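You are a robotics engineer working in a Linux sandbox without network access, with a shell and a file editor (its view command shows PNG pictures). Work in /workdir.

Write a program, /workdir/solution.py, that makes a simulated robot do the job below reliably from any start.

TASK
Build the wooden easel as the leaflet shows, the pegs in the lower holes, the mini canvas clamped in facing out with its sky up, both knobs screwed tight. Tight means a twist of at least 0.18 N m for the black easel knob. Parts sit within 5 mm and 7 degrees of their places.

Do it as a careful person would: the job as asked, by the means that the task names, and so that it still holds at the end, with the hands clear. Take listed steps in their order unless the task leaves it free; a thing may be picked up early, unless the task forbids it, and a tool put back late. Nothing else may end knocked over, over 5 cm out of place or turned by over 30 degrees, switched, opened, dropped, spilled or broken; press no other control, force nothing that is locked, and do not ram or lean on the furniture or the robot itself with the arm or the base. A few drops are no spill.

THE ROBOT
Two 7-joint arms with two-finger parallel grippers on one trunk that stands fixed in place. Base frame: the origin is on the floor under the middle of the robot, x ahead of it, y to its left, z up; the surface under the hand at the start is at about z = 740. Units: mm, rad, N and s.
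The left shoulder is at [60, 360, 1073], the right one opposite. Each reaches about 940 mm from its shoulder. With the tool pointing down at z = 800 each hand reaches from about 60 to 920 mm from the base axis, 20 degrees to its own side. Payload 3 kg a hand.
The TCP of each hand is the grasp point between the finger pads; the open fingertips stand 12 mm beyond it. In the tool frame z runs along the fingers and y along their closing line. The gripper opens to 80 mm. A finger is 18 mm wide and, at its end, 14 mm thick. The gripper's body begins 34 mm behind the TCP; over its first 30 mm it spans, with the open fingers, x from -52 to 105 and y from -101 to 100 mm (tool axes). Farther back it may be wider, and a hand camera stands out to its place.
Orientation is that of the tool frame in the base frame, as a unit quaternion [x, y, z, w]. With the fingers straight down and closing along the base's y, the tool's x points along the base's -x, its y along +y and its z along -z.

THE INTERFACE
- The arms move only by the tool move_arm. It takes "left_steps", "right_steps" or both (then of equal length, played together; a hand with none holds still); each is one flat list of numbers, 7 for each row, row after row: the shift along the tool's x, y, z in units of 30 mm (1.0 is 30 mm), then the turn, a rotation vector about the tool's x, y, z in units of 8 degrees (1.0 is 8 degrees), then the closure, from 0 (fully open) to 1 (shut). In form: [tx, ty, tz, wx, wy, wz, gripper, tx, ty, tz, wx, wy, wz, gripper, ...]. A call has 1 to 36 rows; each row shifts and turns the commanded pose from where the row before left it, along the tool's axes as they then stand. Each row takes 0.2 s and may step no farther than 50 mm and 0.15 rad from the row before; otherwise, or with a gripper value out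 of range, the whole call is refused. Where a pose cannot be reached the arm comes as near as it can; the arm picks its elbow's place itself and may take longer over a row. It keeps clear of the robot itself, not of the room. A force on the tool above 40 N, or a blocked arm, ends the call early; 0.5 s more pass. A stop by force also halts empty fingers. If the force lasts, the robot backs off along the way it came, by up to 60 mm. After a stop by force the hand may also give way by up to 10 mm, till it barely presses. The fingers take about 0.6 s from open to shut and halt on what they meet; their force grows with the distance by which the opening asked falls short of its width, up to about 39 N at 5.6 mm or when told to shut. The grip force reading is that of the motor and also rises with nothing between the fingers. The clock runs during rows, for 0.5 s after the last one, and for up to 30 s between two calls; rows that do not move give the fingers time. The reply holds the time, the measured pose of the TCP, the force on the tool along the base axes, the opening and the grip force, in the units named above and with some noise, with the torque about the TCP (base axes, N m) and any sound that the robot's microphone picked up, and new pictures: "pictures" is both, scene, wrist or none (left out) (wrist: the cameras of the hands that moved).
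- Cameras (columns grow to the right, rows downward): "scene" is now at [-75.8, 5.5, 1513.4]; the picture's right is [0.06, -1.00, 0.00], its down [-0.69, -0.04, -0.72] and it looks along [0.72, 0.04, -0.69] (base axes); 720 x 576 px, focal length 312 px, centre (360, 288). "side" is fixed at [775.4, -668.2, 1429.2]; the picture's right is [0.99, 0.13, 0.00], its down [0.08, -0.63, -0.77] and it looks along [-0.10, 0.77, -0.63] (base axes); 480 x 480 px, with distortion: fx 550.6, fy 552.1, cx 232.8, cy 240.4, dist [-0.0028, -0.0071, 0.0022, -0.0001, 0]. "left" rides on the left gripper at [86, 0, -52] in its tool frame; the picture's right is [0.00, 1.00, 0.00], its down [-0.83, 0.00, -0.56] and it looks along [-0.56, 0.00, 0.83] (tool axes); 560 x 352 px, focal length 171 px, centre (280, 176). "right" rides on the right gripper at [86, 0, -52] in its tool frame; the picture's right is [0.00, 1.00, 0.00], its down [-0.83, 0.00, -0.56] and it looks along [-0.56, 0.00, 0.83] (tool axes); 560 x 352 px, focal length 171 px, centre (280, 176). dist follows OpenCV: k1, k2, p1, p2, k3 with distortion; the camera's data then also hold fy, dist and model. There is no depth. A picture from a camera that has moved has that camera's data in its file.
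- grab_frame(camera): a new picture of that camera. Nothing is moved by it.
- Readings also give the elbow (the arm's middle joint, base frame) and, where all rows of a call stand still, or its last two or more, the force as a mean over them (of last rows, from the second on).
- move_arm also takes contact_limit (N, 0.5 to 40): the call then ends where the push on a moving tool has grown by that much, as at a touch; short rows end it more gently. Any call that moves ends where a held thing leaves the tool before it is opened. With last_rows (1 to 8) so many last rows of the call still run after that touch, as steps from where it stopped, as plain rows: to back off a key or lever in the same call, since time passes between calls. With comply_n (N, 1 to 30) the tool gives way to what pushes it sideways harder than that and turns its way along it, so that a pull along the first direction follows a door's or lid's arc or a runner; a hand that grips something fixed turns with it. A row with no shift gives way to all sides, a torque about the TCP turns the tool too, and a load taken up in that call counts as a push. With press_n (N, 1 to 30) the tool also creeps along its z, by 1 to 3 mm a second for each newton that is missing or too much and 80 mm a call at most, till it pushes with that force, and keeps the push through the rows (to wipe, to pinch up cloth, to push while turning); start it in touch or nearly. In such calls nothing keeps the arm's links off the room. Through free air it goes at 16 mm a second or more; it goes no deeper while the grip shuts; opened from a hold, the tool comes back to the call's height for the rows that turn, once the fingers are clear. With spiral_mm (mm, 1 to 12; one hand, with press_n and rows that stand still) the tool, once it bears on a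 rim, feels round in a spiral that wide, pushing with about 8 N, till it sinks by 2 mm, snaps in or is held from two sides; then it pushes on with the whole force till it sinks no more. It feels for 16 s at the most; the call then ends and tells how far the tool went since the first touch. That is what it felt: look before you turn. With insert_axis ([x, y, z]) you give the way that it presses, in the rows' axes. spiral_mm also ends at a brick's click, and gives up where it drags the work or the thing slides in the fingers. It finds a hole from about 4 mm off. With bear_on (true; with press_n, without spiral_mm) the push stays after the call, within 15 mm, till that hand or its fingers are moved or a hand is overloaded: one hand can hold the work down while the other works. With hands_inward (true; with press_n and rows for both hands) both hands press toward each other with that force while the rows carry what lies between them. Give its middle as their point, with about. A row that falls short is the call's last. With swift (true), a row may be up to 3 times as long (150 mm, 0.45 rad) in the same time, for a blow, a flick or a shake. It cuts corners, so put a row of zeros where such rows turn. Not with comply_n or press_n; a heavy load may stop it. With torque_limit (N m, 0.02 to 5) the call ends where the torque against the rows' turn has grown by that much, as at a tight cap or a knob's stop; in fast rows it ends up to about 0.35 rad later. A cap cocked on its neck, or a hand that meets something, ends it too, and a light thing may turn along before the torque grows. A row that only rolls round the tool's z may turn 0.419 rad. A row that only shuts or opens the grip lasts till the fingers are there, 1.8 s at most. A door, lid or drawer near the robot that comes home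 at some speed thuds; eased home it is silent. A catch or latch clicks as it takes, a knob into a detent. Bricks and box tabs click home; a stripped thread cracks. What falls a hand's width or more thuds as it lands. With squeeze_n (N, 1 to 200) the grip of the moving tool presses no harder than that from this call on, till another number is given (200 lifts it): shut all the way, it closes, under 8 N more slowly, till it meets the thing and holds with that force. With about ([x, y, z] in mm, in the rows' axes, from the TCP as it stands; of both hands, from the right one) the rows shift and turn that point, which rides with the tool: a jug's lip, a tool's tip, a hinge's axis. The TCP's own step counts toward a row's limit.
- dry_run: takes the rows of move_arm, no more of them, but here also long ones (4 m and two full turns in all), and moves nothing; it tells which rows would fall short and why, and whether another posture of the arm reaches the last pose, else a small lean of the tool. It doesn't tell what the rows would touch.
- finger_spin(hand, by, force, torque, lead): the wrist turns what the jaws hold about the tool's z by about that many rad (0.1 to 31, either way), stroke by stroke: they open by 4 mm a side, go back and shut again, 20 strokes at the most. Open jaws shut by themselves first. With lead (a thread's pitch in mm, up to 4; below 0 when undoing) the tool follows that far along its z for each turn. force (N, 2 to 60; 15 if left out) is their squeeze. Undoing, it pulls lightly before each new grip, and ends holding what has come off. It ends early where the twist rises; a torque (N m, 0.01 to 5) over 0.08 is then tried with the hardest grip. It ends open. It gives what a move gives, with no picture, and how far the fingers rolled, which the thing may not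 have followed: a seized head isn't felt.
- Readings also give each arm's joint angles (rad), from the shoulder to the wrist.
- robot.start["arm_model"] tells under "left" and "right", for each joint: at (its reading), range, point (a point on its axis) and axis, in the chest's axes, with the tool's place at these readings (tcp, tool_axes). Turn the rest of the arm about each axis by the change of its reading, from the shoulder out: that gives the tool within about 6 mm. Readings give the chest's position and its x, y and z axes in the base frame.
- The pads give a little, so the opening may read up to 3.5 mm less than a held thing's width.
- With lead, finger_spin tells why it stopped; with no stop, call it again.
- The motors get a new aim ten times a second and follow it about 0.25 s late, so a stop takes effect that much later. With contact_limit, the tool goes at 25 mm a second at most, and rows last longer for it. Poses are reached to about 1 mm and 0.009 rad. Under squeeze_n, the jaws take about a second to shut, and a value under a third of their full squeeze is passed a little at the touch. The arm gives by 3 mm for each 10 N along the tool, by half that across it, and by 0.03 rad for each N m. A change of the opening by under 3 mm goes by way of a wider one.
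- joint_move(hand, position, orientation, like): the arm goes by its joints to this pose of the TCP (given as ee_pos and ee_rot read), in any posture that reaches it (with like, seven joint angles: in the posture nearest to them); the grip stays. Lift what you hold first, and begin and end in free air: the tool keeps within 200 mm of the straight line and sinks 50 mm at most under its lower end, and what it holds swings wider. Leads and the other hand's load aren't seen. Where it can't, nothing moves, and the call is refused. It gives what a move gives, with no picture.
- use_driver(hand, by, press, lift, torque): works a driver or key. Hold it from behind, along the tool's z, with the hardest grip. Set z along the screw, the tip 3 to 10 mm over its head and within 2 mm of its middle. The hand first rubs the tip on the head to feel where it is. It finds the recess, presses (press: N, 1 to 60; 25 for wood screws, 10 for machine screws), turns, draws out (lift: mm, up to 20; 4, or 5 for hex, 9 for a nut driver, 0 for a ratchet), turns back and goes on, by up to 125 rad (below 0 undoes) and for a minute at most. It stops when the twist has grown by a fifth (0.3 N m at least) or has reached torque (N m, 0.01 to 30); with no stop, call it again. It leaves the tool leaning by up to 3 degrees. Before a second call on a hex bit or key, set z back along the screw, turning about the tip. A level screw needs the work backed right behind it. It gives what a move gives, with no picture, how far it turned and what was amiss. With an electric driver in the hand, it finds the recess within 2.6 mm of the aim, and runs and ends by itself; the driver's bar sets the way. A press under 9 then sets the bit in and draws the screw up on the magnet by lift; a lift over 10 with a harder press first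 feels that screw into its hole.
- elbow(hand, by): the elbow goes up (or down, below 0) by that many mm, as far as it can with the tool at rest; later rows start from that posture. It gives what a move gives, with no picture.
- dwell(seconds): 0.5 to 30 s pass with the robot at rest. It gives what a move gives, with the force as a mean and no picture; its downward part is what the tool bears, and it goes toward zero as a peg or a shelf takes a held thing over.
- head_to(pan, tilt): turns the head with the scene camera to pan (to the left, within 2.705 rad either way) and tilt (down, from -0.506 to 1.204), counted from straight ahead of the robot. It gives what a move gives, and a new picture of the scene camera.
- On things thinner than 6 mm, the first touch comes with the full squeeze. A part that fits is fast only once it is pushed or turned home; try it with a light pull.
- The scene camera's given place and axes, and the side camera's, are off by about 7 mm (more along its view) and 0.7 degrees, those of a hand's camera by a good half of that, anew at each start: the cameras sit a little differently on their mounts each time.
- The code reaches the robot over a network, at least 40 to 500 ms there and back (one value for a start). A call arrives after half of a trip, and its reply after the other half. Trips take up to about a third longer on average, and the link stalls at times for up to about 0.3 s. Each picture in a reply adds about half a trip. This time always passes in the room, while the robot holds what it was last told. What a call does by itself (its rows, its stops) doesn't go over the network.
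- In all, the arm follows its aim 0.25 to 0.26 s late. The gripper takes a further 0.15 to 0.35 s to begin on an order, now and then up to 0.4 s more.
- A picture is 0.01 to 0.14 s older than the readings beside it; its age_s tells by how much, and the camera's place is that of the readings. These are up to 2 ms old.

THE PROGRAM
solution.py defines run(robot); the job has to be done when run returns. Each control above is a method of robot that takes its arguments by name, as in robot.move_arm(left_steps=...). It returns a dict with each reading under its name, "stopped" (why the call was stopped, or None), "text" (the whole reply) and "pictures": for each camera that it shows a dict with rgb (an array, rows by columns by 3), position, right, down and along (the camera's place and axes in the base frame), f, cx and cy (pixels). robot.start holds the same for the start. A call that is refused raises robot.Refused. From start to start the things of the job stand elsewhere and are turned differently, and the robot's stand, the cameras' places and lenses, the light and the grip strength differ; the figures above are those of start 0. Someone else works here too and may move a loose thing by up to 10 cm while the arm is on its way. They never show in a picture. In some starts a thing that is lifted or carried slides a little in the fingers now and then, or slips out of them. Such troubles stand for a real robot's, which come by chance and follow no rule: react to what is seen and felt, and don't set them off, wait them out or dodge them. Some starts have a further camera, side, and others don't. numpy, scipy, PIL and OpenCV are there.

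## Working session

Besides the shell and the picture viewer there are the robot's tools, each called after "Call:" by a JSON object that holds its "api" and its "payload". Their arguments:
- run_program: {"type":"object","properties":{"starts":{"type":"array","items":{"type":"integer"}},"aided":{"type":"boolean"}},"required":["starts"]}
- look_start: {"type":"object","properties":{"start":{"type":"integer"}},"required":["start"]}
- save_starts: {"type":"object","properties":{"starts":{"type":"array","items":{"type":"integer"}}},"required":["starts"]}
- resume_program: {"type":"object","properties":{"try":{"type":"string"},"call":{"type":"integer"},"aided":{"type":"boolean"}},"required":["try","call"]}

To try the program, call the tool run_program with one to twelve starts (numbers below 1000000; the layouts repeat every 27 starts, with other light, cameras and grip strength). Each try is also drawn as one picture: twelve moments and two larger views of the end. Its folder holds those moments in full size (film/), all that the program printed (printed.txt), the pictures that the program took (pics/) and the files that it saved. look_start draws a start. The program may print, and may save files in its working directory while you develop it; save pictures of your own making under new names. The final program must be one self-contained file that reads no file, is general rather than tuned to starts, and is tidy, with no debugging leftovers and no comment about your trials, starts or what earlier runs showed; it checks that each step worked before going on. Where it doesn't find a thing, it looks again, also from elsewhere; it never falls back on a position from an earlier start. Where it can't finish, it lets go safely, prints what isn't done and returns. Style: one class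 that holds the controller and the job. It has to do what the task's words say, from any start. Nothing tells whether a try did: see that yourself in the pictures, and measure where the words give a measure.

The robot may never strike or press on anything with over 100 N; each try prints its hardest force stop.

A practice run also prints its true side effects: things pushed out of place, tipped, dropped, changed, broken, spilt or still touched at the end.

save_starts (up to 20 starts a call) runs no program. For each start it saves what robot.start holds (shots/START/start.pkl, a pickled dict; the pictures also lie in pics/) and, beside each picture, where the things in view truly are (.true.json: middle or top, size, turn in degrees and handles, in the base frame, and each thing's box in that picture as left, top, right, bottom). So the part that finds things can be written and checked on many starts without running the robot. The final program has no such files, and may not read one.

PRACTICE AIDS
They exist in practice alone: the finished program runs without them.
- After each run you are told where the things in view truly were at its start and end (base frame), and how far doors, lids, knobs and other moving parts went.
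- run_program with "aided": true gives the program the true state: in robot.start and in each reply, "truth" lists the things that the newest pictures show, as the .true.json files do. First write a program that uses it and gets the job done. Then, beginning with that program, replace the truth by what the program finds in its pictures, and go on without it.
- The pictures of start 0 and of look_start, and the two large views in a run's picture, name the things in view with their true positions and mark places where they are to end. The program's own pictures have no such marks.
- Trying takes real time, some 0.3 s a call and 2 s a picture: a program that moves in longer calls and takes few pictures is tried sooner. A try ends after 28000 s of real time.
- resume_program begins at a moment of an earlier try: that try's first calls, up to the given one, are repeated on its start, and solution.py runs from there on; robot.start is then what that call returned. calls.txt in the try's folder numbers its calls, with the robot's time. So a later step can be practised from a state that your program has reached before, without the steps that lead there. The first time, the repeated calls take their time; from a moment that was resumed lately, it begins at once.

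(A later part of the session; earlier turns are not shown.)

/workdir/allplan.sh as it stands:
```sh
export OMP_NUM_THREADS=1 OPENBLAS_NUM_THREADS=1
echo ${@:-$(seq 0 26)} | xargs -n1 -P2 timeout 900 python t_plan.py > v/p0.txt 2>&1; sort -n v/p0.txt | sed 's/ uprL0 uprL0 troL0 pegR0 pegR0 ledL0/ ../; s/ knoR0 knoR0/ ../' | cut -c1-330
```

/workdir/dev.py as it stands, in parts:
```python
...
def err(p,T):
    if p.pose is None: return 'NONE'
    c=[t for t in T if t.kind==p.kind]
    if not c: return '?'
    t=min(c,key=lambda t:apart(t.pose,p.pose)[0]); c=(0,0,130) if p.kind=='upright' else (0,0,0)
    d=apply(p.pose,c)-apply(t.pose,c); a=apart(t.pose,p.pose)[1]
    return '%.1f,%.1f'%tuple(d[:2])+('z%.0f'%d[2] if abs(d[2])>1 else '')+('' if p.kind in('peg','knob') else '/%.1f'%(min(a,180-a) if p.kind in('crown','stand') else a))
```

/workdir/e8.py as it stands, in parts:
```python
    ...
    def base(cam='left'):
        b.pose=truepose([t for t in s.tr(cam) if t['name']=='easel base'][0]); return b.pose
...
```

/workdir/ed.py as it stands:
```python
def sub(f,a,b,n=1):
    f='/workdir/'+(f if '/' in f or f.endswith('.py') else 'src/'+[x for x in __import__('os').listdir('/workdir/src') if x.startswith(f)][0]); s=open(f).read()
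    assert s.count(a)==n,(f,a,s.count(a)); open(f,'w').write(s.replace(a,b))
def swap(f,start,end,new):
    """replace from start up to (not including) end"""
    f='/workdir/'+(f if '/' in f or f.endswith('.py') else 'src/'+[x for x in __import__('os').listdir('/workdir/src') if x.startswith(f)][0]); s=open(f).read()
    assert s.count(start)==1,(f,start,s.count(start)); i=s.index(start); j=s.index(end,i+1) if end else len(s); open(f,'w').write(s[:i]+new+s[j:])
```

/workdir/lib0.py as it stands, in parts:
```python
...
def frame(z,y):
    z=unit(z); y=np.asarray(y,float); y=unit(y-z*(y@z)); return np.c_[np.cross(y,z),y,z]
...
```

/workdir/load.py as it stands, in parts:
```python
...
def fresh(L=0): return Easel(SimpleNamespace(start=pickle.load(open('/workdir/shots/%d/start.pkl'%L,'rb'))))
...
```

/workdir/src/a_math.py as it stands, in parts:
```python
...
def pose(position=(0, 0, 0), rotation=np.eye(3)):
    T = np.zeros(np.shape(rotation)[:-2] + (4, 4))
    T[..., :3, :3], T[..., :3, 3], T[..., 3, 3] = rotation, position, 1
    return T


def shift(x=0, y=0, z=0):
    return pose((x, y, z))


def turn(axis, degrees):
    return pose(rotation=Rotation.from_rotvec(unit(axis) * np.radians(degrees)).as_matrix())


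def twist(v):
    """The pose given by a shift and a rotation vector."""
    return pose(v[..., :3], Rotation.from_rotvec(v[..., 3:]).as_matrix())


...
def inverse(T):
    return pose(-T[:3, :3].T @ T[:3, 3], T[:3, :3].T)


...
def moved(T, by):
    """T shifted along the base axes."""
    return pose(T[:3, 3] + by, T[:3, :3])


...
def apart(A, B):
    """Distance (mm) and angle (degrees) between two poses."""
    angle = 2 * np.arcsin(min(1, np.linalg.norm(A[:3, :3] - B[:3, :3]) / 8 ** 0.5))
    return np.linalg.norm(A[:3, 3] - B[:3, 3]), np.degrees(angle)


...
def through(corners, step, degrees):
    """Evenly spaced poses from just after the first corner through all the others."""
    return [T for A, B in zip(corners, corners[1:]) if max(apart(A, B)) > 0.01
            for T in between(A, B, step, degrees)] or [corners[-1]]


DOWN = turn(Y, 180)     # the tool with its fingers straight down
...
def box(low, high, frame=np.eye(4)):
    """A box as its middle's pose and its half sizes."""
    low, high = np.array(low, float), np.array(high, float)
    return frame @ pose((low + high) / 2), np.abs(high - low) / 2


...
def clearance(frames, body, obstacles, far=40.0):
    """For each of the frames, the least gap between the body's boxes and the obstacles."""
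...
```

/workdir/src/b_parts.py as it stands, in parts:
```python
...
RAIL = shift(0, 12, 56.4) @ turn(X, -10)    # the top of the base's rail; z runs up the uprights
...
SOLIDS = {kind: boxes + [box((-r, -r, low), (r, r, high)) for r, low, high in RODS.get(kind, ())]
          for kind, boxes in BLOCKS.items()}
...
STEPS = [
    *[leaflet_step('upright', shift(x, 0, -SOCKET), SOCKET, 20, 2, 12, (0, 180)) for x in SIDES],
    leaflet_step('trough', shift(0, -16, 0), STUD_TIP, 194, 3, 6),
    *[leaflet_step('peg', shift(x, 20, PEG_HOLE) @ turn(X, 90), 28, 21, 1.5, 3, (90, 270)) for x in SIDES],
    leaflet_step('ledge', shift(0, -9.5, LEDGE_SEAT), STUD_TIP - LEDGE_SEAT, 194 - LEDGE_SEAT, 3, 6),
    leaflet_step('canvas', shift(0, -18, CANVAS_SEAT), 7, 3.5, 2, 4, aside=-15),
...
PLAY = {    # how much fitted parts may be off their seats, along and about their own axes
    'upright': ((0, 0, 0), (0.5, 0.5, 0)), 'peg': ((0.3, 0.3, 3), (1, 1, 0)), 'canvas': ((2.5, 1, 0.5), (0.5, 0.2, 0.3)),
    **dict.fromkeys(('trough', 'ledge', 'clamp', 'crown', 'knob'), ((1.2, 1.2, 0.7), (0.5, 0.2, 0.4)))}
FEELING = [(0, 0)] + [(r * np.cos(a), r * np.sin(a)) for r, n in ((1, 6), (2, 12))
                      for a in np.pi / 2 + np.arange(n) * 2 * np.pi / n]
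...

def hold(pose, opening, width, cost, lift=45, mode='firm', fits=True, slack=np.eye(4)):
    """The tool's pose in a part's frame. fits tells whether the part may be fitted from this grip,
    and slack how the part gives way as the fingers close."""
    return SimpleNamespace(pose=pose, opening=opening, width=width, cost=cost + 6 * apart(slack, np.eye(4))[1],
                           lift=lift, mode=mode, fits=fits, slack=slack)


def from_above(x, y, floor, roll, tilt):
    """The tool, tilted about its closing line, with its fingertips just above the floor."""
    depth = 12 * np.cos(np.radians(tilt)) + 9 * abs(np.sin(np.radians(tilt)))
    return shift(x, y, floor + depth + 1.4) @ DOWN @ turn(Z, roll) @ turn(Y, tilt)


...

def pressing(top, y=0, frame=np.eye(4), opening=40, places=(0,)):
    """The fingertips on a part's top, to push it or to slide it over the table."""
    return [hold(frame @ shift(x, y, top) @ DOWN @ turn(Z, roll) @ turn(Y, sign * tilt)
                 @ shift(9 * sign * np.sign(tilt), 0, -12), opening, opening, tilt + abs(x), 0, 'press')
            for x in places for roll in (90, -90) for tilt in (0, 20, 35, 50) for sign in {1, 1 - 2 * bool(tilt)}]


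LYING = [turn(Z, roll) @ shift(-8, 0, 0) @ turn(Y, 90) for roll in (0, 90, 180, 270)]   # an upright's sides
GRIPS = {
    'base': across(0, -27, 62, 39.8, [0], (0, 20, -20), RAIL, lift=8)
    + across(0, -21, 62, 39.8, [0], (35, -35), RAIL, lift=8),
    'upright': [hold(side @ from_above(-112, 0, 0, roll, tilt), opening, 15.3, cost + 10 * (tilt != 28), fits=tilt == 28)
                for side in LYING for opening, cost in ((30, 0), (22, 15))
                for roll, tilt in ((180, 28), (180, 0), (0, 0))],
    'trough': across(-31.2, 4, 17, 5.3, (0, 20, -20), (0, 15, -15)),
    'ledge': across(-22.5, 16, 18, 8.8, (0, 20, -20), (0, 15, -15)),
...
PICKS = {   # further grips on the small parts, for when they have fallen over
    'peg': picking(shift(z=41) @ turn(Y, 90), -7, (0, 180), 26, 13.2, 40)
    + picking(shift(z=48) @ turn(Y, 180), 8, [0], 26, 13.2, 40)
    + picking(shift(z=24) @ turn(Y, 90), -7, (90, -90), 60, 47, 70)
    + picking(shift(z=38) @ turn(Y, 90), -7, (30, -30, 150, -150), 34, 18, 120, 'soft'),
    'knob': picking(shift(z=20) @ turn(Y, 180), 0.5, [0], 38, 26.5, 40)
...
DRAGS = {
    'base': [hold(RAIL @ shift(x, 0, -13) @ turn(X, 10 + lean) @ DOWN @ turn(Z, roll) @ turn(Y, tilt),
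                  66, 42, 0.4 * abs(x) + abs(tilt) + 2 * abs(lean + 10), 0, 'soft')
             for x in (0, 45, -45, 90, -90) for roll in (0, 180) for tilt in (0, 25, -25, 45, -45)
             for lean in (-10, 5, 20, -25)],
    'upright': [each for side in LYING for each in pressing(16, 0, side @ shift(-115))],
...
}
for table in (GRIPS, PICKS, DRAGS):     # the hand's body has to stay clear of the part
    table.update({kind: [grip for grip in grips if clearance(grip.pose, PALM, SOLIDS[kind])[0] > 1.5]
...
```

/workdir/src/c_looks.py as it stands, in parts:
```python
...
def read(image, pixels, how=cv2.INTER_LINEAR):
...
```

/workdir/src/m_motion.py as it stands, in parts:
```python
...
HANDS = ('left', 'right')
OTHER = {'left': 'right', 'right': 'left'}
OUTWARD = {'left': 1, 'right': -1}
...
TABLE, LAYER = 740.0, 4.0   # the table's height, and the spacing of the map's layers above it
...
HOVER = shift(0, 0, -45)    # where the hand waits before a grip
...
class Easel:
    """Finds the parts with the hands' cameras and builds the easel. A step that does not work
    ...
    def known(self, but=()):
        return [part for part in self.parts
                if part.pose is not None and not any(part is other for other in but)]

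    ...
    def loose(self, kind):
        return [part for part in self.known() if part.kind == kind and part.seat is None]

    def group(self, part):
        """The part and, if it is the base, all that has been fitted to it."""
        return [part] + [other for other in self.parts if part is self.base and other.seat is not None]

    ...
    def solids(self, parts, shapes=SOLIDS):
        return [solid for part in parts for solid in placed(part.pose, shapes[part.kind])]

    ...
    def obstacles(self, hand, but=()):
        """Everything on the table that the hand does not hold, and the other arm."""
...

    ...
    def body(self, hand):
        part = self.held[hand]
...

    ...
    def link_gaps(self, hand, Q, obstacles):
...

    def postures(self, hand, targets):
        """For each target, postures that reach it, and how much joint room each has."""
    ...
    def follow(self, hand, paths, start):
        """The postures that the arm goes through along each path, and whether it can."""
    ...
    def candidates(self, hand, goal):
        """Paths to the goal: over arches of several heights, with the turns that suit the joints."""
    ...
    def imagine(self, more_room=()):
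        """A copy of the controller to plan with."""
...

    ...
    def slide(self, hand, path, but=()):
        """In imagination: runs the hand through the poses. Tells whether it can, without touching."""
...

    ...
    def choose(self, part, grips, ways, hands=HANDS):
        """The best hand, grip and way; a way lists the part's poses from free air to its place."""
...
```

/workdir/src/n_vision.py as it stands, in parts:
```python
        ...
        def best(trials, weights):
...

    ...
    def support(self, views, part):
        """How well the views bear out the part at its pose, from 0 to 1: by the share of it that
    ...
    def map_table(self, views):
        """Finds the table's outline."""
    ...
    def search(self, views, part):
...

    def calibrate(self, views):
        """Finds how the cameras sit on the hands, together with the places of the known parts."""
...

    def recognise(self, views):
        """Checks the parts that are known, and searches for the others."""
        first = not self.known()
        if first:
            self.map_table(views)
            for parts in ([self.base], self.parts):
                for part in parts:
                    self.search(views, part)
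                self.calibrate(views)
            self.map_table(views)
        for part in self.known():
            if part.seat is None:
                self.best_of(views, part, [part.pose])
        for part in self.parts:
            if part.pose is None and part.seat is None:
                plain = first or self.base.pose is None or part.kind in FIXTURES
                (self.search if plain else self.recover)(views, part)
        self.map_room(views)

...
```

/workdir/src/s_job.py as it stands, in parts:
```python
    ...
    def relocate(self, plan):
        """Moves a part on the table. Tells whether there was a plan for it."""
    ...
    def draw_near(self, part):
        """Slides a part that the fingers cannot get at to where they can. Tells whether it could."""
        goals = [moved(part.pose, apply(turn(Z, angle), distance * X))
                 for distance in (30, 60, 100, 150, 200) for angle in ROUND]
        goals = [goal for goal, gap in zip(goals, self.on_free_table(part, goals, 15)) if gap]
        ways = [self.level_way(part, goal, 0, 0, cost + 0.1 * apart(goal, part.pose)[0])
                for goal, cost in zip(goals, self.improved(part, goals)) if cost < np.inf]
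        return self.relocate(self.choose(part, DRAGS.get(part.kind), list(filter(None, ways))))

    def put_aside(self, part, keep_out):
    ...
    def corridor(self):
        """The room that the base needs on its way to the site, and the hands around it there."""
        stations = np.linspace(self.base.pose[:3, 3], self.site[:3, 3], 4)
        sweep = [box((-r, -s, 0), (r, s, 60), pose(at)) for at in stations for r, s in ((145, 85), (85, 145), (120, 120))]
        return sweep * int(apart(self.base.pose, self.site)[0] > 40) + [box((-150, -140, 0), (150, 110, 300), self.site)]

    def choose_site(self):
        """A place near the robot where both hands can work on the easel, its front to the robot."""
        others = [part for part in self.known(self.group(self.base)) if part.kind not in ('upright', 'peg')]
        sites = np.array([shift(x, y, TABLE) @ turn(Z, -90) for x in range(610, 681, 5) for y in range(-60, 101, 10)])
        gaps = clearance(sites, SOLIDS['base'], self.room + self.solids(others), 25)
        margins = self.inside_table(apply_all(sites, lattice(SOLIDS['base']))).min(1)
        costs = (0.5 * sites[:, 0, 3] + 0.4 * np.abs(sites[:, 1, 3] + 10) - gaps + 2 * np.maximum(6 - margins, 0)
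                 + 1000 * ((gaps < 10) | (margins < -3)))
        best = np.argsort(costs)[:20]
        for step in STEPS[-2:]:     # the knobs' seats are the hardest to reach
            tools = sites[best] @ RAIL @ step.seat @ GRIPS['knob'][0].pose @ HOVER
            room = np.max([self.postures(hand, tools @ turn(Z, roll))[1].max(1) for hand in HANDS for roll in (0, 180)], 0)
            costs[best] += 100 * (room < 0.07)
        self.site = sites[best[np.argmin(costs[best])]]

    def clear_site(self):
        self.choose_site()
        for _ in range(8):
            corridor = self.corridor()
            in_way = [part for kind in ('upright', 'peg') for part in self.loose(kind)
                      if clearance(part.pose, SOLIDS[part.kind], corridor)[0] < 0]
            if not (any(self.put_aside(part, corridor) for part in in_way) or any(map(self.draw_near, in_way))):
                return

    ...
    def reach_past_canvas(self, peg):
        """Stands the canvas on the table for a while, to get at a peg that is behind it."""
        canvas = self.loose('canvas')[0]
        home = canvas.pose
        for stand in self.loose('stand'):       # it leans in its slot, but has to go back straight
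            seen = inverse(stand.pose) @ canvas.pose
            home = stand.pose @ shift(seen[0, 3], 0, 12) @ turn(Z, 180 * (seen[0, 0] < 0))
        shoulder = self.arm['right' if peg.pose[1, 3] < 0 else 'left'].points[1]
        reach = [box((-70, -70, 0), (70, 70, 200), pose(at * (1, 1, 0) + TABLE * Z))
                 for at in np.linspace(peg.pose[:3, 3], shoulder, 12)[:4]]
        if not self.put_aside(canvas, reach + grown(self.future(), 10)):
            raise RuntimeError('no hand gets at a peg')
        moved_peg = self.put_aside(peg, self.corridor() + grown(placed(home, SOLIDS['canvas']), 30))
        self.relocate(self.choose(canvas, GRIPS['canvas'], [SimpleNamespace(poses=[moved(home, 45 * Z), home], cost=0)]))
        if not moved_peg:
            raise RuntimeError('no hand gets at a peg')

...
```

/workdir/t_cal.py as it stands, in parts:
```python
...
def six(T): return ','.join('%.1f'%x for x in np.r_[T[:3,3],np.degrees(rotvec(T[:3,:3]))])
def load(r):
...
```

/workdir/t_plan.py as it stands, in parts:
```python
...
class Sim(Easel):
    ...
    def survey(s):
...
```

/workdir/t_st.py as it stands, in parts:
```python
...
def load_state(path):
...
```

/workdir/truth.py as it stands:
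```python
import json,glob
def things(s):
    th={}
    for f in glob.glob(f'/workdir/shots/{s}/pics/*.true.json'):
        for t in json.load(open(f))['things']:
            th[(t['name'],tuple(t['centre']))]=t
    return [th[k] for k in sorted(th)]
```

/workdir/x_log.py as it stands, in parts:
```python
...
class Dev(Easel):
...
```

```bash
cd /workdir; export OMP_NUM_THREADS=1 OPENBLAS_NUM_THREADS=1; cat > e_4.py <<'EOF'
from ed import *
swap('s_',"        best = np.argsort(costs)[:20]","    def clear_site(",'''        best = np.argsort(costs)[:40]
        nearer = 'left' if sum(knob.pose[1, 3] for knob in self.loose('knob')) > 0 else 'right'
        for step in STEPS[-2:]:     # the knobs' seats are the hardest to reach
            tools = sites[best] @ RAIL @ step.seat @ GRIPS['knob'][0].pose @ HOVER @ turn(Z, 180)
            short = {hand: self.postures(hand, tools)[1].max(1) < 0.07 for hand in HANDS}
            costs[best] += short[nearer] * (20 + 100 * short[OTHER[nearer]])
        self.site = sites[best[np.argmin(costs[best])]]

''')
EOF
python e_4.py; cat > t_site.py <<'EOF'
exec(open('t_plan.py').read().split("if __name__")[0])
for L in range(27):
    s=Sim(L); s.survey(); t=time.time(); s.choose_site(); others = [part for part in s.known(s.group(s.base)) if part.kind not in ('upright', 'peg')]
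    print(L,s.site[:2,3],[p.pose[:2,3] for p in s.loose('knob')][0],[int(clearance(shift(s.site[0,3],y,TABLE)@turn(Z,-90),SOLIDS['base'],s.room+s.solids(others),25)[0]) for y in (-30,-20,-10,0,10,20,30,40)])
EOF
python t_site.py; cat v/c0.txt
```

```text
0 [610.  20.] [ 612. -234.] [-16, -13, -3, 6, 16, 25, 25, 25]
1 [610. -10.] [ 546. -354.] [25, 25, 25, 25, 25, 24, 14, 4]
2 [610. -40.] [ 616. -313.] [16, 6, -3, -13, -16, -16, -16, -16]
3 [610. -10.] [ 615. -323.] [25, 25, 25, 25, 25, 25, 25, 18]
4 [610. -10.] [ 649. -324.] [25, 25, 25, 25, 25, 25, 16, 6]
5 [610. -10.] [ 650. -311.] [25, 25, 25, 25, 25, 25, 25, 15]
6 [610. -10.] [ 625. -336.] [25, 25, 25, 25, 25, 25, 25, 15]
7 [610. -10.] [ 611. -394.] [25, 25, 25, 25, 21, 11, 1, -8]
8 [610. -10.] [ 612. -266.] [4, 14, 24, 25, 25, 25, 25, 18]
9 [610. -10.] [ 614. -375.] [25, 25, 25, 25, 25, 25, 25, 25]
10 [610. -10.] [ 664. -361.] [25, 25, 25, 25, 25, 25, 21, 11]
11 [610. -10.] [ 575. -297.] [-1, 8, 18, 25, 25, 25, 25, 25]
12 [610. -10.] [ 600. -336.] [25, 25, 25, 25, 25, 25, 20, 10]
13 [610. -10.] [ 610. -330.] [25, 25, 25, 25, 25, 22, 12, 2]
14 [610. -10.] [ 607. -295.] [25, 25, 25, 25, 23, 13, 3, -6]
15 [610. -10.] [ 665. -294.] [25, 25, 25, 25, 25, 25, 25, 16]
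16 [610. -10.] [ 615. -309.] [25, 25, 25, 25, 25, 25, 19, 9]
17 [650.  40.] [ 615. -269.] [-21, -18, -16, -9, 0, 10, 20, 25]
18 [610. -10.] [ 597. -282.] [24, 25, 25, 25, 16, 6, -3, -13]
19 [610. -10.] [ 619. -399.] [25, 25, 25, 25, 25, 25, 25, 25]
20 [610. -10.] [ 595. -332.] [25, 25, 25, 25, 25, 25, 24, 14]
21 [610. -10.] [ 650. -305.] [-4, 5, 15, 25, 25, 25, 25, 25]
22 [610.  10.] [ 652. -298.] [-10, 0, 9, 19, 25, 25, 25, 25]
23 [610. -10.] [ 674. -418.] [25, 25, 25, 25, 25, 25, 25, 25]
24 [610. -10.] [ 570. -359.] [25, 25, 25, 25, 21, 11, 1, -8]
25 [610. -10.] [ 600. -327.] [25, 25, 25, 25, 25, 25, 25, 25]
26 [610. -10.] [ 583. -330.] [25, 25, 25, 25, 25, 16, 6, -3]
171 63s m 0.80 base -0.8,-0.3/0.4 -0.7,-5.4,-0.4,-0.2,-0.4,0.4 -0.9,4.6,0.0,-0.0,-0.5,-0.2
    ok 0.0 41s m 0.80 base -0.8,-0.3/0.4
    ok 0.0 34s m 0.80 base -0.8,-0.3/0.4
    ok 0.0 31s m 0.80 base -0.8,-0.3/0.4
    ok 0.0 34s m 0.80 base -0.8,-0.3/0.4
    ok 0.0 43s m 0.80 base -0.8,-0.3/0.4
    ok 0.0 31s m 0.80 base -0.8,-0.3/0.4
172 32s m 0.77 base 0.4,-0.2/0.3 -3.0,0.3,-0.7,0.6,-0.3,-0.1 -2.9,1.8,-2.0,0.4,0.0,0.5
    ok 0.0 27s m 0.77 base 0.4,-0.2/0.3
    BAD 6.6 34s m 0.44 base -3.9,2.6/0.3 6.4,4.1,-0.8,-0.5,-0.8,-0.4 -0.1,-7.6,2.3,0.4,0.0,0.5
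```

```bash
cd /workdir; cat t_cal2.py; cat t_cal.py; grep -h "^survey" runs/03[1-9]*/log.txt runs/04*/log.txt | awk '{print $7,$8}' | sed 's/|[^ ]*//g' | sort -u | head -70 | column -c 200
```

```text
__name__='x'
exec(open('t_cal.py').read())
Easel.map_room=lambda s,v: None
for r in sys.argv[2:]:
    s,views,T=load(r); t=time.time(); s.recognise(views); M=dict(s.mounting); G=[v.given for v in views]; tone=s.table_tone
    def rep(s): return 'm %.2f'%np.mean([s.support(views,p) if p.pose is not None else 0 for p in s.parts])+' base '+err(s.base,T)
    print(r,'%.0fs'%(time.time()-t),rep(s),*[six(M[h]) for h in HANDS],flush=True); rng=np.random.default_rng(int(r))
    for i in range(int(sys.argv[1])):
        E={h:twist(np.r_[rng.normal(0,(4.5,4.5,6)),np.radians(rng.normal(0,.5,3))]) for h in HANDS}
        for v,g in zip(views,G): v.given=g@M[v.hand]@inverse(E[v.hand])
        s=fresh(); t=time.time(); s.recognise(views); d=max(apart(s.mounting[h],E[h])[0] for h in HANDS)
        print('   ','BAD' if d>1.5 else 'ok','%.1f %.0fs'%(d,time.time()-t),rep(s),*[six(E[h]) for h in HANDS]*int(d>1.5),flush=True)
exec(open('load.py').read())
def six(T): return ','.join('%.1f'%x for x in np.r_[T[:3,3],np.degrees(rotvec(T[:3,:3]))])
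def load(r):
    d=run_dir(r)
    if '027' in d: return survey_set(d)
    n=int([l for l in open(d+'/log.txt') if l.startswith('survey')][0].split('views')[1].split()[0]); s=fresh(); views,T=replay(s,d,range(1,n+1)); return s,views,world(T)
if sys.argv[0].endswith('t_cal.py'):
  _c=Easel.calibrate
  def cal(s,views,*a):
    _c(s,views,*a); print('  cal',a,*[six(s.mounting[h]) for h in HANDS],'base',err(s.base,T),'m %.2f'%np.mean([s.support(views,p) for p in s.known()]),['%.2f'%np.mean([s.support([v for v in views if v.hand==h],p) for p in s.known()]) for h in HANDS])
  Easel.calibrate=cal
  for r in sys.argv[1:]:
    s,views,T=load(r); s.recognise(views)
    for _ in range(3): s.calibrate(views,2)
    # from the truth
    for p in s.known():
        c=[t for t in T if t.kind==p.kind]
        if c and p.kind not in('upright','crown','stand'): p.pose=min(c,key=lambda t:apart(t.pose,p.pose)[0]).pose
    s.mounting=dict.fromkeys(HANDS,shift()); cams=[s.freedom([], None, (4, 4, 6), (0.5, 0.5, 0.5), hand) for hand in HANDS]
    s.fit(views,cams,s.known(),scan=cams*3); print(' truth',*[six(s.mounting[h]) for h in HANDS])
    for _ in range(3): s.calibrate(views)bash: column: command not found
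```

```bash
cd /workdir; for f in runs/03[1-9]*/log.txt runs/04*/log.txt; do grep -h "^survey" $f | head -1 | awk '{print $7,$8}'; done | sort -u | tr '|' ',' | tr ' ' '\n' | grep , | python -c "
import sys,numpy as np
A=np.array([[float(x) for x in l.split(',')] for l in sys.stdin]); print(len(A),A.std(0).round(2),np.abs(A).max(0)); print(np.sort(np.hypot(A[:,0],A[:,1]))[-12:].round(1))"
```

```text
74 [2.49 2.7  4.24 0.29 0.27 0.26] [ 9.   6.2 11.5  0.7  0.7  0.6]
[5.3 5.4 5.5 5.6 5.8 5.8 5.9 6.3 6.3 6.4 6.8 9.1]
```

```bash
cd /workdir; export OMP_NUM_THREADS=1 OPENBLAS_NUM_THREADS=1; cat > t_cal3.py <<'EOF'
__name__='x'
exec(open('t_cal.py').read())
Easel.map_room=lambda s,v: None
s,views,T=load('172'); M={'left':twist(np.r_[-3.0,0.3,-0.7,np.radians([0.6,-0.3,-0.1])]),'right':twist(np.r_[-2.9,1.8,-2.0,np.radians([0.4,0.0,0.5])])}
E={'left':twist(np.r_[6.4,4.1,-0.8,np.radians([-0.5,-0.8,-0.4])]),'right':twist(np.r_[-0.1,-7.6,2.3,np.radians([0.4,0.0,0.5])])}
for v in views: v.given=v.given@M[v.hand]@inverse(E[v.hand])
s=fresh(); s.map_table(views)
for x,y in FEELING[:7]:
    t=time.time(); s.mounting={hand: shift(5 * x * OUTWARD[hand], 5 * y * OUTWARD[hand]) for hand in HANDS}
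    m=s.search(views,s.base); s.calibrate(views); print('%.1f %.1f %.2f %.2f'%(x,y,m,s.support(views,s.base)),err(s.base,T),*[six(s.mounting[h]) for h in HANDS],'%.0fs'%(time.time()-t))
EOF
python t_cal3.py; cat v/c0.txt | tail -9
```

```text
0.0 0.0 0.33 0.75 0.5,-0.2/0.3 6.2,3.5,-0.7,-0.5,-0.8,-0.5 -0.2,-9.9,2.9,0.1,0.0,0.4 2s
0.0 1.0 0.48 0.75 0.5,-0.2/0.3 6.2,3.5,-0.7,-0.5,-0.8,-0.5 -0.2,-9.9,2.9,0.1,0.0,0.4 2s
-0.9 0.5 0.42 0.54 -4.2,2.7/0.3 5.3,9.1,-2.7,-0.4,-1.2,-0.4 -3.8,-6.3,-0.4,0.0,0.6,0.3 3s
-0.9 -0.5 0.31 0.44 -11.8,7.4/0.1 -10.4,-9.6,2.8,-1.5,0.1,-0.5 -9.0,1.9,0.1,0.3,0.6,0.2 3s
    ok 0.0 34s m 0.80 base -0.8,-0.3/0.4
    ok 0.0 31s m 0.80 base -0.8,-0.3/0.4
    ok 0.0 34s m 0.80 base -0.8,-0.3/0.4
    ok 0.0 43s m 0.80 base -0.8,-0.3/0.4
    ok 0.0 31s m 0.80 base -0.8,-0.3/0.4
172 32s m 0.77 base 0.4,-0.2/0.3 -3.0,0.3,-0.7,0.6,-0.3,-0.1 -2.9,1.8,-2.0,0.4,0.0,0.5
    ok 0.0 27s m 0.77 base 0.4,-0.2/0.3
    BAD 6.6 34s m 0.44 base -3.9,2.6/0.3 6.4,4.1,-0.8,-0.5,-0.8,-0.4 -0.1,-7.6,2.3,0.4,0.0,0.5
    ok 0.0 31s m 0.77 base 0.4,-0.2/0.3Traceback (most recent call last):
  File "/workdir/t_cal3.py", line 10, in <module>
    m=s.search(views,s.base); s.calibrate(views); print('%.1f %.1f %.2f %.2f'%(x,y,m,s.support(views,s.base)),err(s.base,T),*[six(s.mounting[h]) for h in HANDS],'%.0fs'%(time.time()-t))
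                                                                                     ~~~~~~~~~^^^^^^^^^^^^^^
  File "<string>", line 1276, in support
  File "<string>", line 1264, in share
  File "<string>", line 46, in inverse
TypeError: 'NoneType' object is not subscriptable
```

```bash
cd /workdir; export OMP_NUM_THREADS=1 OPENBLAS_NUM_THREADS=1; pkill -f t_cal2.py; cat > e_5.py <<'EOF'
from ed import *
swap('n_',"    def recognise(self, views):","        for part in self.known():\n            if part.seat is None:\n                self.best_of",'''    def find_bearings(self, views):
        """Finds the base and, by it, how the cameras sit, if need be from several guesses at that."""
        best = 0, None, self.mounting
        for x, y in 5 * np.array(FEELING[:7]):
            self.mounting = {hand: shift(x * OUTWARD[hand], y * OUTWARD[hand]) for hand in HANDS}
            if self.search(views, self.base):
                self.calibrate(views)
                found = self.support(views, self.base), self.base.pose, self.mounting
                best = max(best, found, key=lambda each: each[0])
            if best[0] > 0.72:
                break
        _, self.base.pose, self.mounting = best

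    def recognise(self, views):
        """Checks the parts that are known, and searches for the others."""
        first = not self.known()
        if first:
            self.map_table(views)
            self.find_bearings(views)
            for part in self.parts:
                self.search(views, part)
            self.calibrate(views)
            self.map_table(views)
''')
EOF
python e_5.py; (python t_cal2.py 3 172 175 > v/c0.txt 2>&1 &); awk 'length>120{print FILENAME": "FNR": "length}' src/*.py; sleep 280; cat v/c0.txt
```

```text
src/b_parts.py: 197: 121
src/b_parts.py: 247: 121
src/s_job.py: 224: 122
src/s_job.py: 225: 121
src/s_job.py: 297: 121
172 26s m 0.77 base 0.4,-0.2/0.3 -3.0,0.3,-0.7,0.6,-0.3,-0.1 -2.9,1.8,-2.0,0.4,0.0,0.5
    ok 0.0 25s m 0.77 base 0.4,-0.2/0.3
    ok 0.0 33s m 0.77 base 0.4,-0.2/0.3
    ok 0.0 31s m 0.77 base 0.4,-0.2/0.3
175 28s m 0.80 base -1.0,-0.3/0.4 3.7,0.4,-4.9,-0.3,0.1,0.0 -1.3,0.3,-0.6,0.2,0.6,0.1
    ok 0.0 54s m 0.80 base -1.0,-0.3/0.4
    ok 0.0 36s m 0.80 base -1.0,-0.3/0.4
    ok 0.0 26s m 0.80 base -1.0,-0.3/0.4
```

```bash
cd /workdir; for d in runs/0{28,29,30,31,33,34,35,36,37,38,39,40,41}_*; do [ -f $d/log.txt ] || continue; n=$(grep -c "^TAKE" $d/log.txt); echo "$(basename $d) takes $n $(awk '/^TAKE/{k=$4; c=$2} /left the tool/{printf "%s:%s->%s ",k,c,$2}' $d/log.txt)"; done | awk '$3>3'
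```

```text
028_start64 takes 8 
029_start64 takes 5 base:c69->c87 
030_start81 takes 13 
030_start83 takes 10 peg:c49->c61 peg:c224->c234 
030_start84 takes 8 
030_start85 takes 15 
030_start86 takes 12 
030_start87 takes 13 
030_start89 takes 22 upright:c178->c189 ledge:c504->c515 
030_start91 takes 7 
031_start110 takes 5 
031_start111 takes 18 crown:c341->c352 
031_start112 takes 17 
031_start113 takes 19 
031_start114 takes 16 
031_start118 takes 16 
031_start119 takes 17 
035_start111 takes 5 
038_start135 takes 17 
038_start136 takes 20 
038_start137 takes 16 trough:c234->c242 
038_start138 takes 16 
038_start139 takes 14 trough:c231->c242 
038_start140 takes 15 
038_start141 takes 16 
038_start142 takes 20 
038_start145 takes 15 upright:c29->c39 
038_start152 takes 15 
038_start157 takes 19 
039_start162 takes 17 
039_start163 takes 7 
039_start164 takes 16 
039_start165 takes 17 
039_start166 takes 13 upright:c43->c55 peg:c392->c403 
039_start167 takes 23 upright:c91->c102 crown:c674->c686 
039_start168 takes 18 
039_start169 takes 18 
041_start170 takes 37 
041_start171 takes 19 
041_start172 takes 17 
041_start173 takes 20 
041_start175 takes 10 
041_start176 takes 22 
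041_start178 takes 22 upright:c197->c208 ledge:c522->c533 
041_start179 takes 26 
041_start181 takes 18 upright:c64->c76 ledge:c525->c543 
041_start182 takes 22 crown:c488->c499 
```

```bash
cd /workdir; show(){ echo "== $1"; awk -v a=$2 -v b=$3 '$1>=a&&$1<=b' runs/$1/moves.txt | awk '{print $1,$2,$3,$4,$9,$10,$11}' | cut -c1-110 | tail -4; }; show 039_start166 43 55; show 039_start166 392 403;  show 039_start167 91 102; show 039_start167 674 686; show 041_start178 197 208; show 041_start178 522 533; show 041_start181 64 76; show 041_start181 525 543; show 041_start182 488 499; show 038_start137 234 242; show 038_start139 231 242; show 038_start145 29 39; grep -h "TAKE" runs/041_start178/log.txt | awk '{printf "%s:%s ",$2,$4}'; echo;  grep -h "TAKE" runs/039_start167/log.txt | awk '{printf "%s:%s ",$2,$4}'; echo; grep -h "TAKE" runs/039_start166/log.txt | awk '{printf "%s:%s ",$2,$4}'; echo;  grep -h "TAKE" runs/030_start89/log.txt | awk '{printf "%s:%s ",$2,$4}'
```

```text
== 039_start166
51 120.3 l 627.4,18.7,752.2 w15.5 take>take>fingers 
53 122.9 l 625.7,19.6,798.5 w15.5 take>take 
54 125.9 l 626.8,20.8,1029.2 w0.0 STOP travel>go>go
55 127.2 l 627.0,20.1,1028.1 w22.1 clear_hands>let_go>fingers 
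== 039_start166
400 843.7 r 745.3,-166.4,781.7 w12.8 take>take>fingers 
401 845.8 r 744.4,-166.0,826.9 w12.8 take>take 
402 850.2 r 700.0,-144.2,1098.7 w0.0 STOP travel>go>go
403 851.9 r 700.8,-143.7,1099.1 w26.0 clear_hands>let_go>fingers 
== 039_start167
98 219.3 l 576.2,45.2,755.6 w30.2 take>settle 
99 220.8 l 576.1,45.3,755.3 w15.1 take>take>fingers 
101 223.8 l 575.9,46.0,800.9 w0.3 STOP take>take
102 225.6 l 575.9,46.1,800.9 w30.2 clear_hands>let_go>fingers 
== 039_start167
682 1385.8 l 831.0,385.7,753.2 w22.9 take>take>fingers 
684 1388.4 l 830.8,385.2,797.6 w22.9 take>take 
685 1395.3 l 649.4,181.2,1091.2 w0.1 STOP travel>go>go
686 1396.8 l 650.3,181.6,1091.5 w37.8 clear_hands>let_go>fingers 
== 041_start178
204 413.0 l 657.1,518.2,755.1 w30.3 take>settle 
205 414.4 l 657.1,518.2,755.1 w15.3 take>take>fingers 
207 417.1 l 656.9,519.3,799.8 w0.2 STOP take>take
208 418.5 l 656.9,519.3,799.7 w30.0 clear_hands>let_go>fingers 
== 041_start178
529 1097.8 l 668.5,307.8,769.5 w17.9 take>settle 
530 1099.2 l 668.3,307.6,769.5 w8.8 take>take>fingers 
532 1101.6 l 667.9,307.2,805.8 w0.0 STOP take>take
533 1102.9 l 667.9,307.4,805.3 w18.0 clear_hands>let_go>fingers 
== 041_start181
72 142.3 l 566.0,1.1,756.4 w15.6 take>take>fingers 
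74 144.4 l 566.1,0.6,800.5 w16.0 take>take 
75 145.6 l 567.0,0.8,818.7 w0.1 STOP go>go>go
76 147.1 l 566.0,0.6,817.5 w30.0 clear_hands>let_go>fingers 
== 041_start181
540 1021.7 l 636.0,-9.9,1061.3 w9.0 bring>settle 
541 1026.7 l 628.7,-10.3,1018.2 w9.0 push>push 
542 1029.7 l 619.9,-10.5,966.9 w0.2 STOP fit_part>thread
543 1030.9 l 619.8,-10.4,966.9 w17.9 clear_hands>let_go>fingers 
== 041_start182
495 913.1 l 801.1,267.1,753.3 w22.9 take>take>fingers 
497 915.1 l 801.6,266.8,798.3 w22.9 take>take 
498 920.9 l 636.8,169.0,1092.3 w0.0 STOP go>go>go
499 922.1 l 635.7,168.9,1092.2 w37.9 clear_hands>let_go>fingers 
== 038_start137
238 501.1 l 577.5,370.8,757.1 w17.1 take>settle 
239 502.1 l 577.4,370.8,757.2 w5.5 take>take>fingers 
241 504.4 l 576.9,370.7,800.5 w0.2 STOP take>take
242 505.4 l 577.0,370.8,800.4 w17.1 clear_hands>let_go>fingers 
== 038_start139
238 491.8 l 621.5,273.9,757.4 w17.2 take>settle 
239 492.9 l 621.5,273.8,757.4 w5.4 take>take>fingers 
241 495.2 l 620.0,275.1,802.4 w0.0 STOP take>take
242 496.3 l 620.0,275.0,802.0 w17.1 clear_hands>let_go>fingers 
== 038_start145
35 92.5 l 558.1,50.8,756.2 w15.2 take>take>fingers 
37 94.5 l 558.1,51.1,801.1 w15.2 take>take 
38 96.6 l 576.5,146.5,841.6 w0.0 STOP travel>go>go
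39 97.8 l 575.5,143.1,841.8 w30.0 clear_hands>let_go>fingers 
c43:upright c90:upright c110:upright c124:upright c144:base c170:upright c197:upright c255:upright c283:trough c313:peg c370:peg c446:peg c467:peg c484:peg c522:ledge c575:ledge c604:canvas c632:clamp c659:crown c674:crown c702:knob c778:knob 
c44:upright c91:upright c149:upright c169:peg c189:peg c209:upright c223:upright c242:base c266:upright c295:upright c309:upright c338:trough c367:peg c399:peg c441:ledge c470:canvas c498:clamp c634:clamp c660:crown c674:crown c729:crown c756:knob c830:knob 
c43:upright c103:upright c123:upright c137:upright c157:base c204:base c259:base c283:peg c302:upright c331:upright c360:trough c392:peg c445:peg 
c29:upright c49:upright c89:upright c107:base c138:base c159:peg c178:upright c220:upright c232:upright c279:upright c305:trough c330:peg c368:peg c467:peg c504:ledge c544:ledge c570:canvas c595:clamp c938:clamp c969:clamp c1000:clamp c1030:clamp 
```

```bash
cd /workdir; export OMP_NUM_THREADS=1 OPENBLAS_NUM_THREADS=1; cat > e_6.py <<'EOF'
from ed import *
sub('b_',"""    'upright': ((0, 0, 0), (0.5, 0.5, 0)), 'peg': ((0.3, 0.3, 3), (1, 1, 0)), 'canvas': ((2.5, 1, 0.5), (0.5, 0.2, 0.3)),
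""","""    'upright': ((0, 0, 0), (0.5, 0.5, 0)), 'peg': ((0.3, 0.3, 3), (1, 1, 0)),
    'canvas': ((2.5, 1, 0.5), (0.5, 0.2, 0.3)),
""")
sub('b_',"""    'upright': [hold(side @ from_above(-112, 0, 0, roll, tilt), opening, 15.3, cost + 10 * (tilt != 28), fits=tilt == 28)
                for side in LYING for opening, cost in ((30, 0), (22, 15))
                for roll, tilt in ((180, 28), (180, 0), (0, 0))],
""","""    'upright': [hold(side @ from_above(-112, 0, 0, roll, tilt), opening, 15.3, cost + 10 * (not fits), fits=fits)
                for side in LYING for opening, cost in ((30, 0), (22, 15))
                for roll, tilt, fits in ((180, 28, True), (180, 0, False), (0, 0, False))],
""")
sub('b_',"""for table in (GRIPS, PICKS, DRAGS):""","""DRAGS['crown'] += [each for side in (90, -90) for each in pressing(12, 0, shift(z=6) @ turn(X, side))]     # tips it flat
for table in (GRIPS, PICKS, DRAGS):""")
sub('b_',"""DRAGS['crown'] += [each for side in (90, -90) for each in pressing(12, 0, shift(z=6) @ turn(X, side))]     # tips it flat
""","""for side in (90, -90):      # a crown that has fallen on its side tips flat when it is slid
    DRAGS['crown'] += pressing(12, 0, shift(z=6) @ turn(X, side))
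""")
sub('s_',"""        sweep = [box((-r, -s, 0), (r, s, 60), pose(at)) for at in stations for r, s in ((145, 85), (85, 145), (120, 120))]
        return sweep * int(apart(self.base.pose, self.site)[0] > 40) + [box((-150, -140, 0), (150, 110, 300), self.site)]
""","""        sweep = [box((-r, -s, 0), (r, s, 60), pose(at))
                 for at in stations for r, s in ((145, 85), (85, 145), (120, 120))]
        around = [box((-150, -140, 0), (150, 110, 300), self.site)]
        return around + sweep if apart(self.base.pose, self.site)[0] > 40 else around
""")
sub('s_',"""        self.relocate(self.choose(canvas, GRIPS['canvas'], [SimpleNamespace(poses=[moved(home, 45 * Z), home], cost=0)]))
""","""        back = SimpleNamespace(poses=[moved(home, 45 * Z), home], cost=0)
        self.relocate(self.choose(canvas, GRIPS['canvas'], [back]))
""")
EOF
python e_6.py; awk 'length>120{print FILENAME": "FNR": "length}' src/*.py
timeout 560 sh allplan.sh 0 2 7 14 17 22 11 21 12 13 15 16 18 19 20
```

```text
0 ok cpu 56 t 857 short 0 room 0.21 uprL0>660,640,-79 uprL0>660,580,0 pegR0>600,-380,-90 basLs48>610,20,-89 pegR0>660,-380,-90 .. canR0 claL0 croL53 knoR0 knoL70>600,220,-135 knoL0
2 ok cpu 49 t 815 short 0 room 0.05 uprL0>660,580,0 pegR15>600,200,180 uprLp0>590,-42,87 uprL0>660,520,-77 basL20>610,-40,-89 uprL0 uprL0 troL0 pegR0 pegL0 ledL0 canR0 claL0 croL53 ..
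7 ok cpu 45 t 884 short 0 room 0.06 uprL0>660,580,0 uprL10>660,520,0 basL0>609,-10,-89 canR0>540,-280,-90 pegR45>660,-200,-45 canR0>761,-271,-74 .. canR0 claL0 croLp35>803,232,-100 croL0 ..
11 ok cpu 43 t 812 short 0 room 0.03 uprL15>660,580,-82 uprL0>660,520,15 basR0>610,-10,-89 pegR15>570,-400,89 .. canR0 claL0 croLp20>831,343,-78 croL0 ..
12 ok cpu 37 t 768 short 0 room 0.02 uprL10>660,580,0 uprL0>660,520,0 basR20>610,-10,-90 .. canR0 claL0 croLp35>798,240,-124 croL0 ..
13 ok cpu 39 t 795 short 0 room 0.07 uprL0>660,580,-83 uprL0>660,520,83 basR0>609,-10,-90 pegR15>690,-280,0 .. canR0 claL0 croL20 ..
14 ok cpu 48 t 859 short 0 room 0.02 uprL0>660,580,-82 uprL0>660,520,0 basLs30>610,-10,-90 canR0>630,-420,180 pegR45>690,-240,89 canR0>783,-240,-82 .. canR0 claL0 croL38 ..
15 ok cpu 50 t 820 short 0 room 0.05 uprL0>660,580,0 uprL10>660,520,-82 pegR0>600,-380,45 basRs48>610,-10,-90 .. canR47 claL0 croLp35>819,298,-96 croL0 ..
16 ok cpu 46 t 799 short 0 room 0.02 uprL0>660,580,0 uprLp0>586,31,92 uprL0>660,520,62 basR0>610,-10,-90 .. canR0 claL0 croLp35>809,352,-115 croL0 ..
17 ok cpu 59 t 898 short 0 room 0.03 uprL10>720,600,100 pegR0>720,-300,0 uprLp0>615,194,92 uprL0>720,660,0 basL20>650,40,-89 .. canR67 claL0 croLp50>810,471,-102 croL0 knoR0 knoL55>660,240,45 knoL0
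18 ok cpu 53 t 820 short 0 room 0.06 uprL0>660,580,-82 uprL10>660,520,0 pegR0>690,-400,-90 basR0>610,-10,-90 .. canR20 claL0 croLp20>830,389,89 croL0 ..
19 ok cpu 37 t 775 short 0 room 0.03 uprL0>660,580,0 uprL0>660,520,83 basR0>610,-10,-90 uprL0 uprL0 troL0 pegL0 pegR0 ledL0 canR0 claL0 croLp35>803,372,68 croL0 ..
20 ok cpu 41 t 842 short 0 room 0.03 uprL0>660,580,0 uprL0>660,520,0 pegR0>690,-360,0 basR35>610,-10,-90 pegR15>600,-420,89 .. canR0 claL0 croLp20>801,268,-89 croL0 ..
21 ok cpu 35 t 781 short 0 room 0.06 uprL0>660,640,0 uprL0>660,580,0 basR20>610,-10,-89 uprL0 uprL0 troL0 pegL0 pegR0 ledL0 canR0 claL0 croLp20>832,333,-89 croL0 ..
22 ok cpu 90 t 946 short 0 room 0.06 uprL0>660,660,0 uprL0>600,660,0 pegL0>570,-220,0 pegLp50>898,53,0 pegLp50>898,83,0 pegL55>570,-300,180 basL20>610,10,-90 uprL0 uprL0 troL0 pegL0 pegR0 ledL0 canR0 claL0 croLp80>832,358,-65 croL0 knoR0 knoR70>600,300,45 knoL0
```

```bash
cd /workdir; export OMP_NUM_THREADS=1 OPENBLAS_NUM_THREADS=1; cat > e_7.py <<'EOF'
from ed import *
swap('b_',"def hold(pose,","def from_above(",'''def hold(pose, opening, width, cost, lift=45, mode='firm', fits=True, slack=np.eye(4), face=Z):
    """The tool's pose in a part's frame. fits tells whether the part may be fitted from this grip,
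    slack how the part gives way as the fingers close, and face on which of its sides they press."""
    return SimpleNamespace(pose=pose, opening=opening, width=width, cost=cost + 6 * apart(slack, np.eye(4))[1],
                           lift=lift, mode=mode, fits=fits, slack=slack, face=face)


''')
swap('b_',"def pressing(","LYING = ",'''def pressing(top, y=0, frame=np.eye(4), opening=40, places=(0,)):
    """The fingertips on a part's top, to push it or to slide it over the table."""
    return [hold(frame @ shift(x, y, top) @ DOWN @ turn(Z, roll) @ turn(Y, tilt) @ shift(9 * np.sign(tilt), 0, -12),
                 opening, opening, abs(tilt) + abs(x), 0, 'press', face=frame[:3, 2])
            for x in places for roll in (90, -90) for tilt in (0, 20, -20, 35, -35, 50, -50)]


''')
sub('s_',"""        return self.relocate(self.choose(part, DRAGS.get(part.kind), list(filter(None, ways))))
""","""        drags = [drag for drag in DRAGS.get(part.kind, ()) if part.pose[2, :3] @ drag.face > 0.8]
        return self.relocate(self.choose(part, drags, list(filter(None, ways))))
""")
EOF
python e_7.py; timeout 560 sh allplan.sh 22 1 3 4 5 6 8 9 10 23 24 25 26 2
```

```text
1 ok cpu 45 t 864 short 0 room 0.03 uprL0>660,580,0 uprL0>660,520,-83 basL35>610,-10,-90 canR0>630,-420,180 pegR15>630,-220,0 canR0>806,-298,-76 .. canR0 claL0 croL0 ..
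2 ok cpu 58 t 815 short 0 room 0.05 uprL0>660,580,0 pegR15>600,200,180 uprLp0>590,-42,87 uprL0>660,520,-77 basL20>610,-40,-89 uprL0 uprL0 troL0 pegR0 pegL0 ledL0 canR0 claL0 croL53 ..
3 ok cpu 38 t 829 short 0 room 0.07 uprL0>660,580,0 uprLp0>630,25,89 uprL0>780,480,0 basL0>609,-10,-90 uprL0 uprL0 troL0 pegL0 pegR0 ledL0 canR0 claL0 croLp20>832,276,91 croL0 ..
4 ok cpu 63 t 866 short 0 room 0.04 uprL25>660,580,0 uprL0>660,520,0 basR20>610,-10,-89 pegR0>720,-240,0 pegR55>570,-380,135 .. canR38 claL0 croLp35>804,203,88 croL0 ..
5 ok cpu 61 t 844 short 0 room 0.05 uprL0>660,580,0 uprL0>660,520,0 pegR0>750,-420,-90 pegR0>570,-420,-90 basL0>610,-10,-90 .. canR0 claL0 croLp20>831,386,-89 croL0 ..
6 ok cpu 56 t 822 short 0 room 0.06 uprL0>660,580,0 uprL0>660,520,0 pegR0>690,-240,0 basL0>610,-10,-90 pegR0>690,-300,0 .. canR0 claL0 croL20 ..
8 ok cpu 39 t 811 short 0 room 0.05 uprL0>660,580,-83 uprL0>660,520,-83 basL0>610,-10,-90 pegR15>690,-220,-45 .. canR0 claL0 croL38 ..
9 ok cpu 72 t 908 short 0 room 0.06 uprL0>660,580,0 uprLp0>614,64,91 uprL0>660,520,0 basR0>610,-10,-89 canR0>630,-440,0 pegR40>600,-240,-135 canR0>852,-265,-84 .. canR0 claL0 croL0 ..
10 ok cpu 32 t 773 short 0 room 0.06 uprL0>660,580,-83 uprL0>660,520,-79 basR0>610,-10,-90 .. canR0 claL0 croL20 ..
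22 ok cpu 70 t 877 short 0 room 0.11 uprL0>660,660,0 uprL0>600,660,0 pegL0>570,-220,0 basL20>610,10,-90 pegL40>600,220,-45 uprL0 uprL0 troL0 pegL0 pegL0 ledL0 canR0 claL0 croLp80>832,358,-65 croL0 knoR0 knoL70>600,220,-135 knoL0
23 ok cpu 35 t 791 short 0 room 0.09 uprL0>660,580,0 uprL0>660,520,15 basR20>610,-10,-90 .. canR0 claL0 croLp35>821,244,69 croL0 ..
24 ok cpu 32 t 770 short 0 room 0.02 uprL0>660,580,83 uprL0>660,520,0 basL35>610,-10,-89 .. canR0 claL0 croL20 ..
25 ok cpu 36 t 783 short 0 room 0.07 uprL0>660,580,0 uprL0>660,520,0 basR35>610,-10,-89 .. canR20 claL0 croLp20>822,359,-92 croL0 ..
26 FAIL the left hand cannot get clear @attempt>fit_part>draw_near>relocate>rest cpu 51 t 509 short 0 room 0.18 uprL0>660,580,-82 uprL10>660,520,0 pegR0>690,-420,-90 basL35>610,-10,-89 pegR40>660,-360,45 .. canR0 claL0 croLp35>799,173,-88
```

```bash
cd /workdir; export OMP_NUM_THREADS=1 OPENBLAS_NUM_THREADS=1; cat > t_26.py <<'EOF'
exec(open('t_st.py').read())
class Sim: pass
s=load_state('v/fail26.pkl'); h='left'; print(s.joints[h].round(2),s.arm[h].low,s.arm[h].high,s.aim[h].round(2)); print('gap',clearance(s.aim[h],s.body(h),s.obstacles(h)),s.link_gaps(h,s.joints[h],s.obstacles(h)))
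for back in (0,70,140,210):
    start=s.aim[h]@shift(z=-back); t=s.imagine(); t.reserve=s.reserve; out=through([s.aim[h],start],25,5)*bool(back)
    ok=not out or t.slide(h,out); print(back,ok,t.joints[h].round(2),t.link_gaps(h,t.joints[h],t.obstacles(h)))
    goal=shift(430,430,1070)@DOWN; paths=list(t.candidates(h,goal)); poses,track,poss=t.follow(h,paths,t.joints[h])
    print('  ',[(int(k),int(clearance(poses[k],t.body(h),t.obstacles(h)).min()),int(t.link_gaps(h,track[k],t.obstacles(h)).min())) for k in np.nonzero(poss)[0][:9]])
EOF
python t_26.py
```

```text
[ 0.5  0.6 -0.3  2.  -0.7  0.1  1. ] [-2.9 -1.7 -2.9  0.1 -2.9 -0.6 -3.6] [2.9 1.7 2.9 3.  2.9 3.1 2.1] [[ -0.8  -0.    0.6 729.4]
 [ -0.    1.    0.  171.6]
 [ -0.6  -0.   -0.8 897.8]
 [  0.    0.    0.    1. ]]
gap [-5.2] [47.5]
0 True [ 0.5  0.6 -0.3  2.  -0.7  0.1  1. ] [47.5]
   [(0, -5, 61), (1, -1, 61), (2, -5, 59), (3, -2, 60), (4, -5, 60), (5, -2, 60), (6, -5, 60), (7, -1, 61), (8, -5, 60)]
70 False [ 0.6  0.3 -0.3  2.1 -0.7  0.1  1. ] [69.7]
   [(0, 7, 88), (1, 4, 93), (2, 9, 89), (3, 1, 91), (4, 9, 89), (5, 2, 92), (6, 9, 90), (7, 4, 93), (8, 10, 92)]
140 False [ 0.6  0.1 -0.3  2.3 -0.7  0.2  1. ] [116.4]
   [(0, 40, 144), (1, 40, 155), (2, 40, 146), (3, 40, 150), (4, 40, 145), (5, 40, 152), (6, 40, 146), (7, 40, 154), (8, 40, 146)]
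210 False [ 0.6 -0.1 -0.3  2.4 -0.7  0.4  0.9] [387.6]
   [(0, 40, 387), (1, 40, 387), (2, 40, 406), (3, 40, 409), (4, 40, 419), (5, 40, 414), (6, 40, 419), (7, 40, 418), (8, 40, 418)]
```

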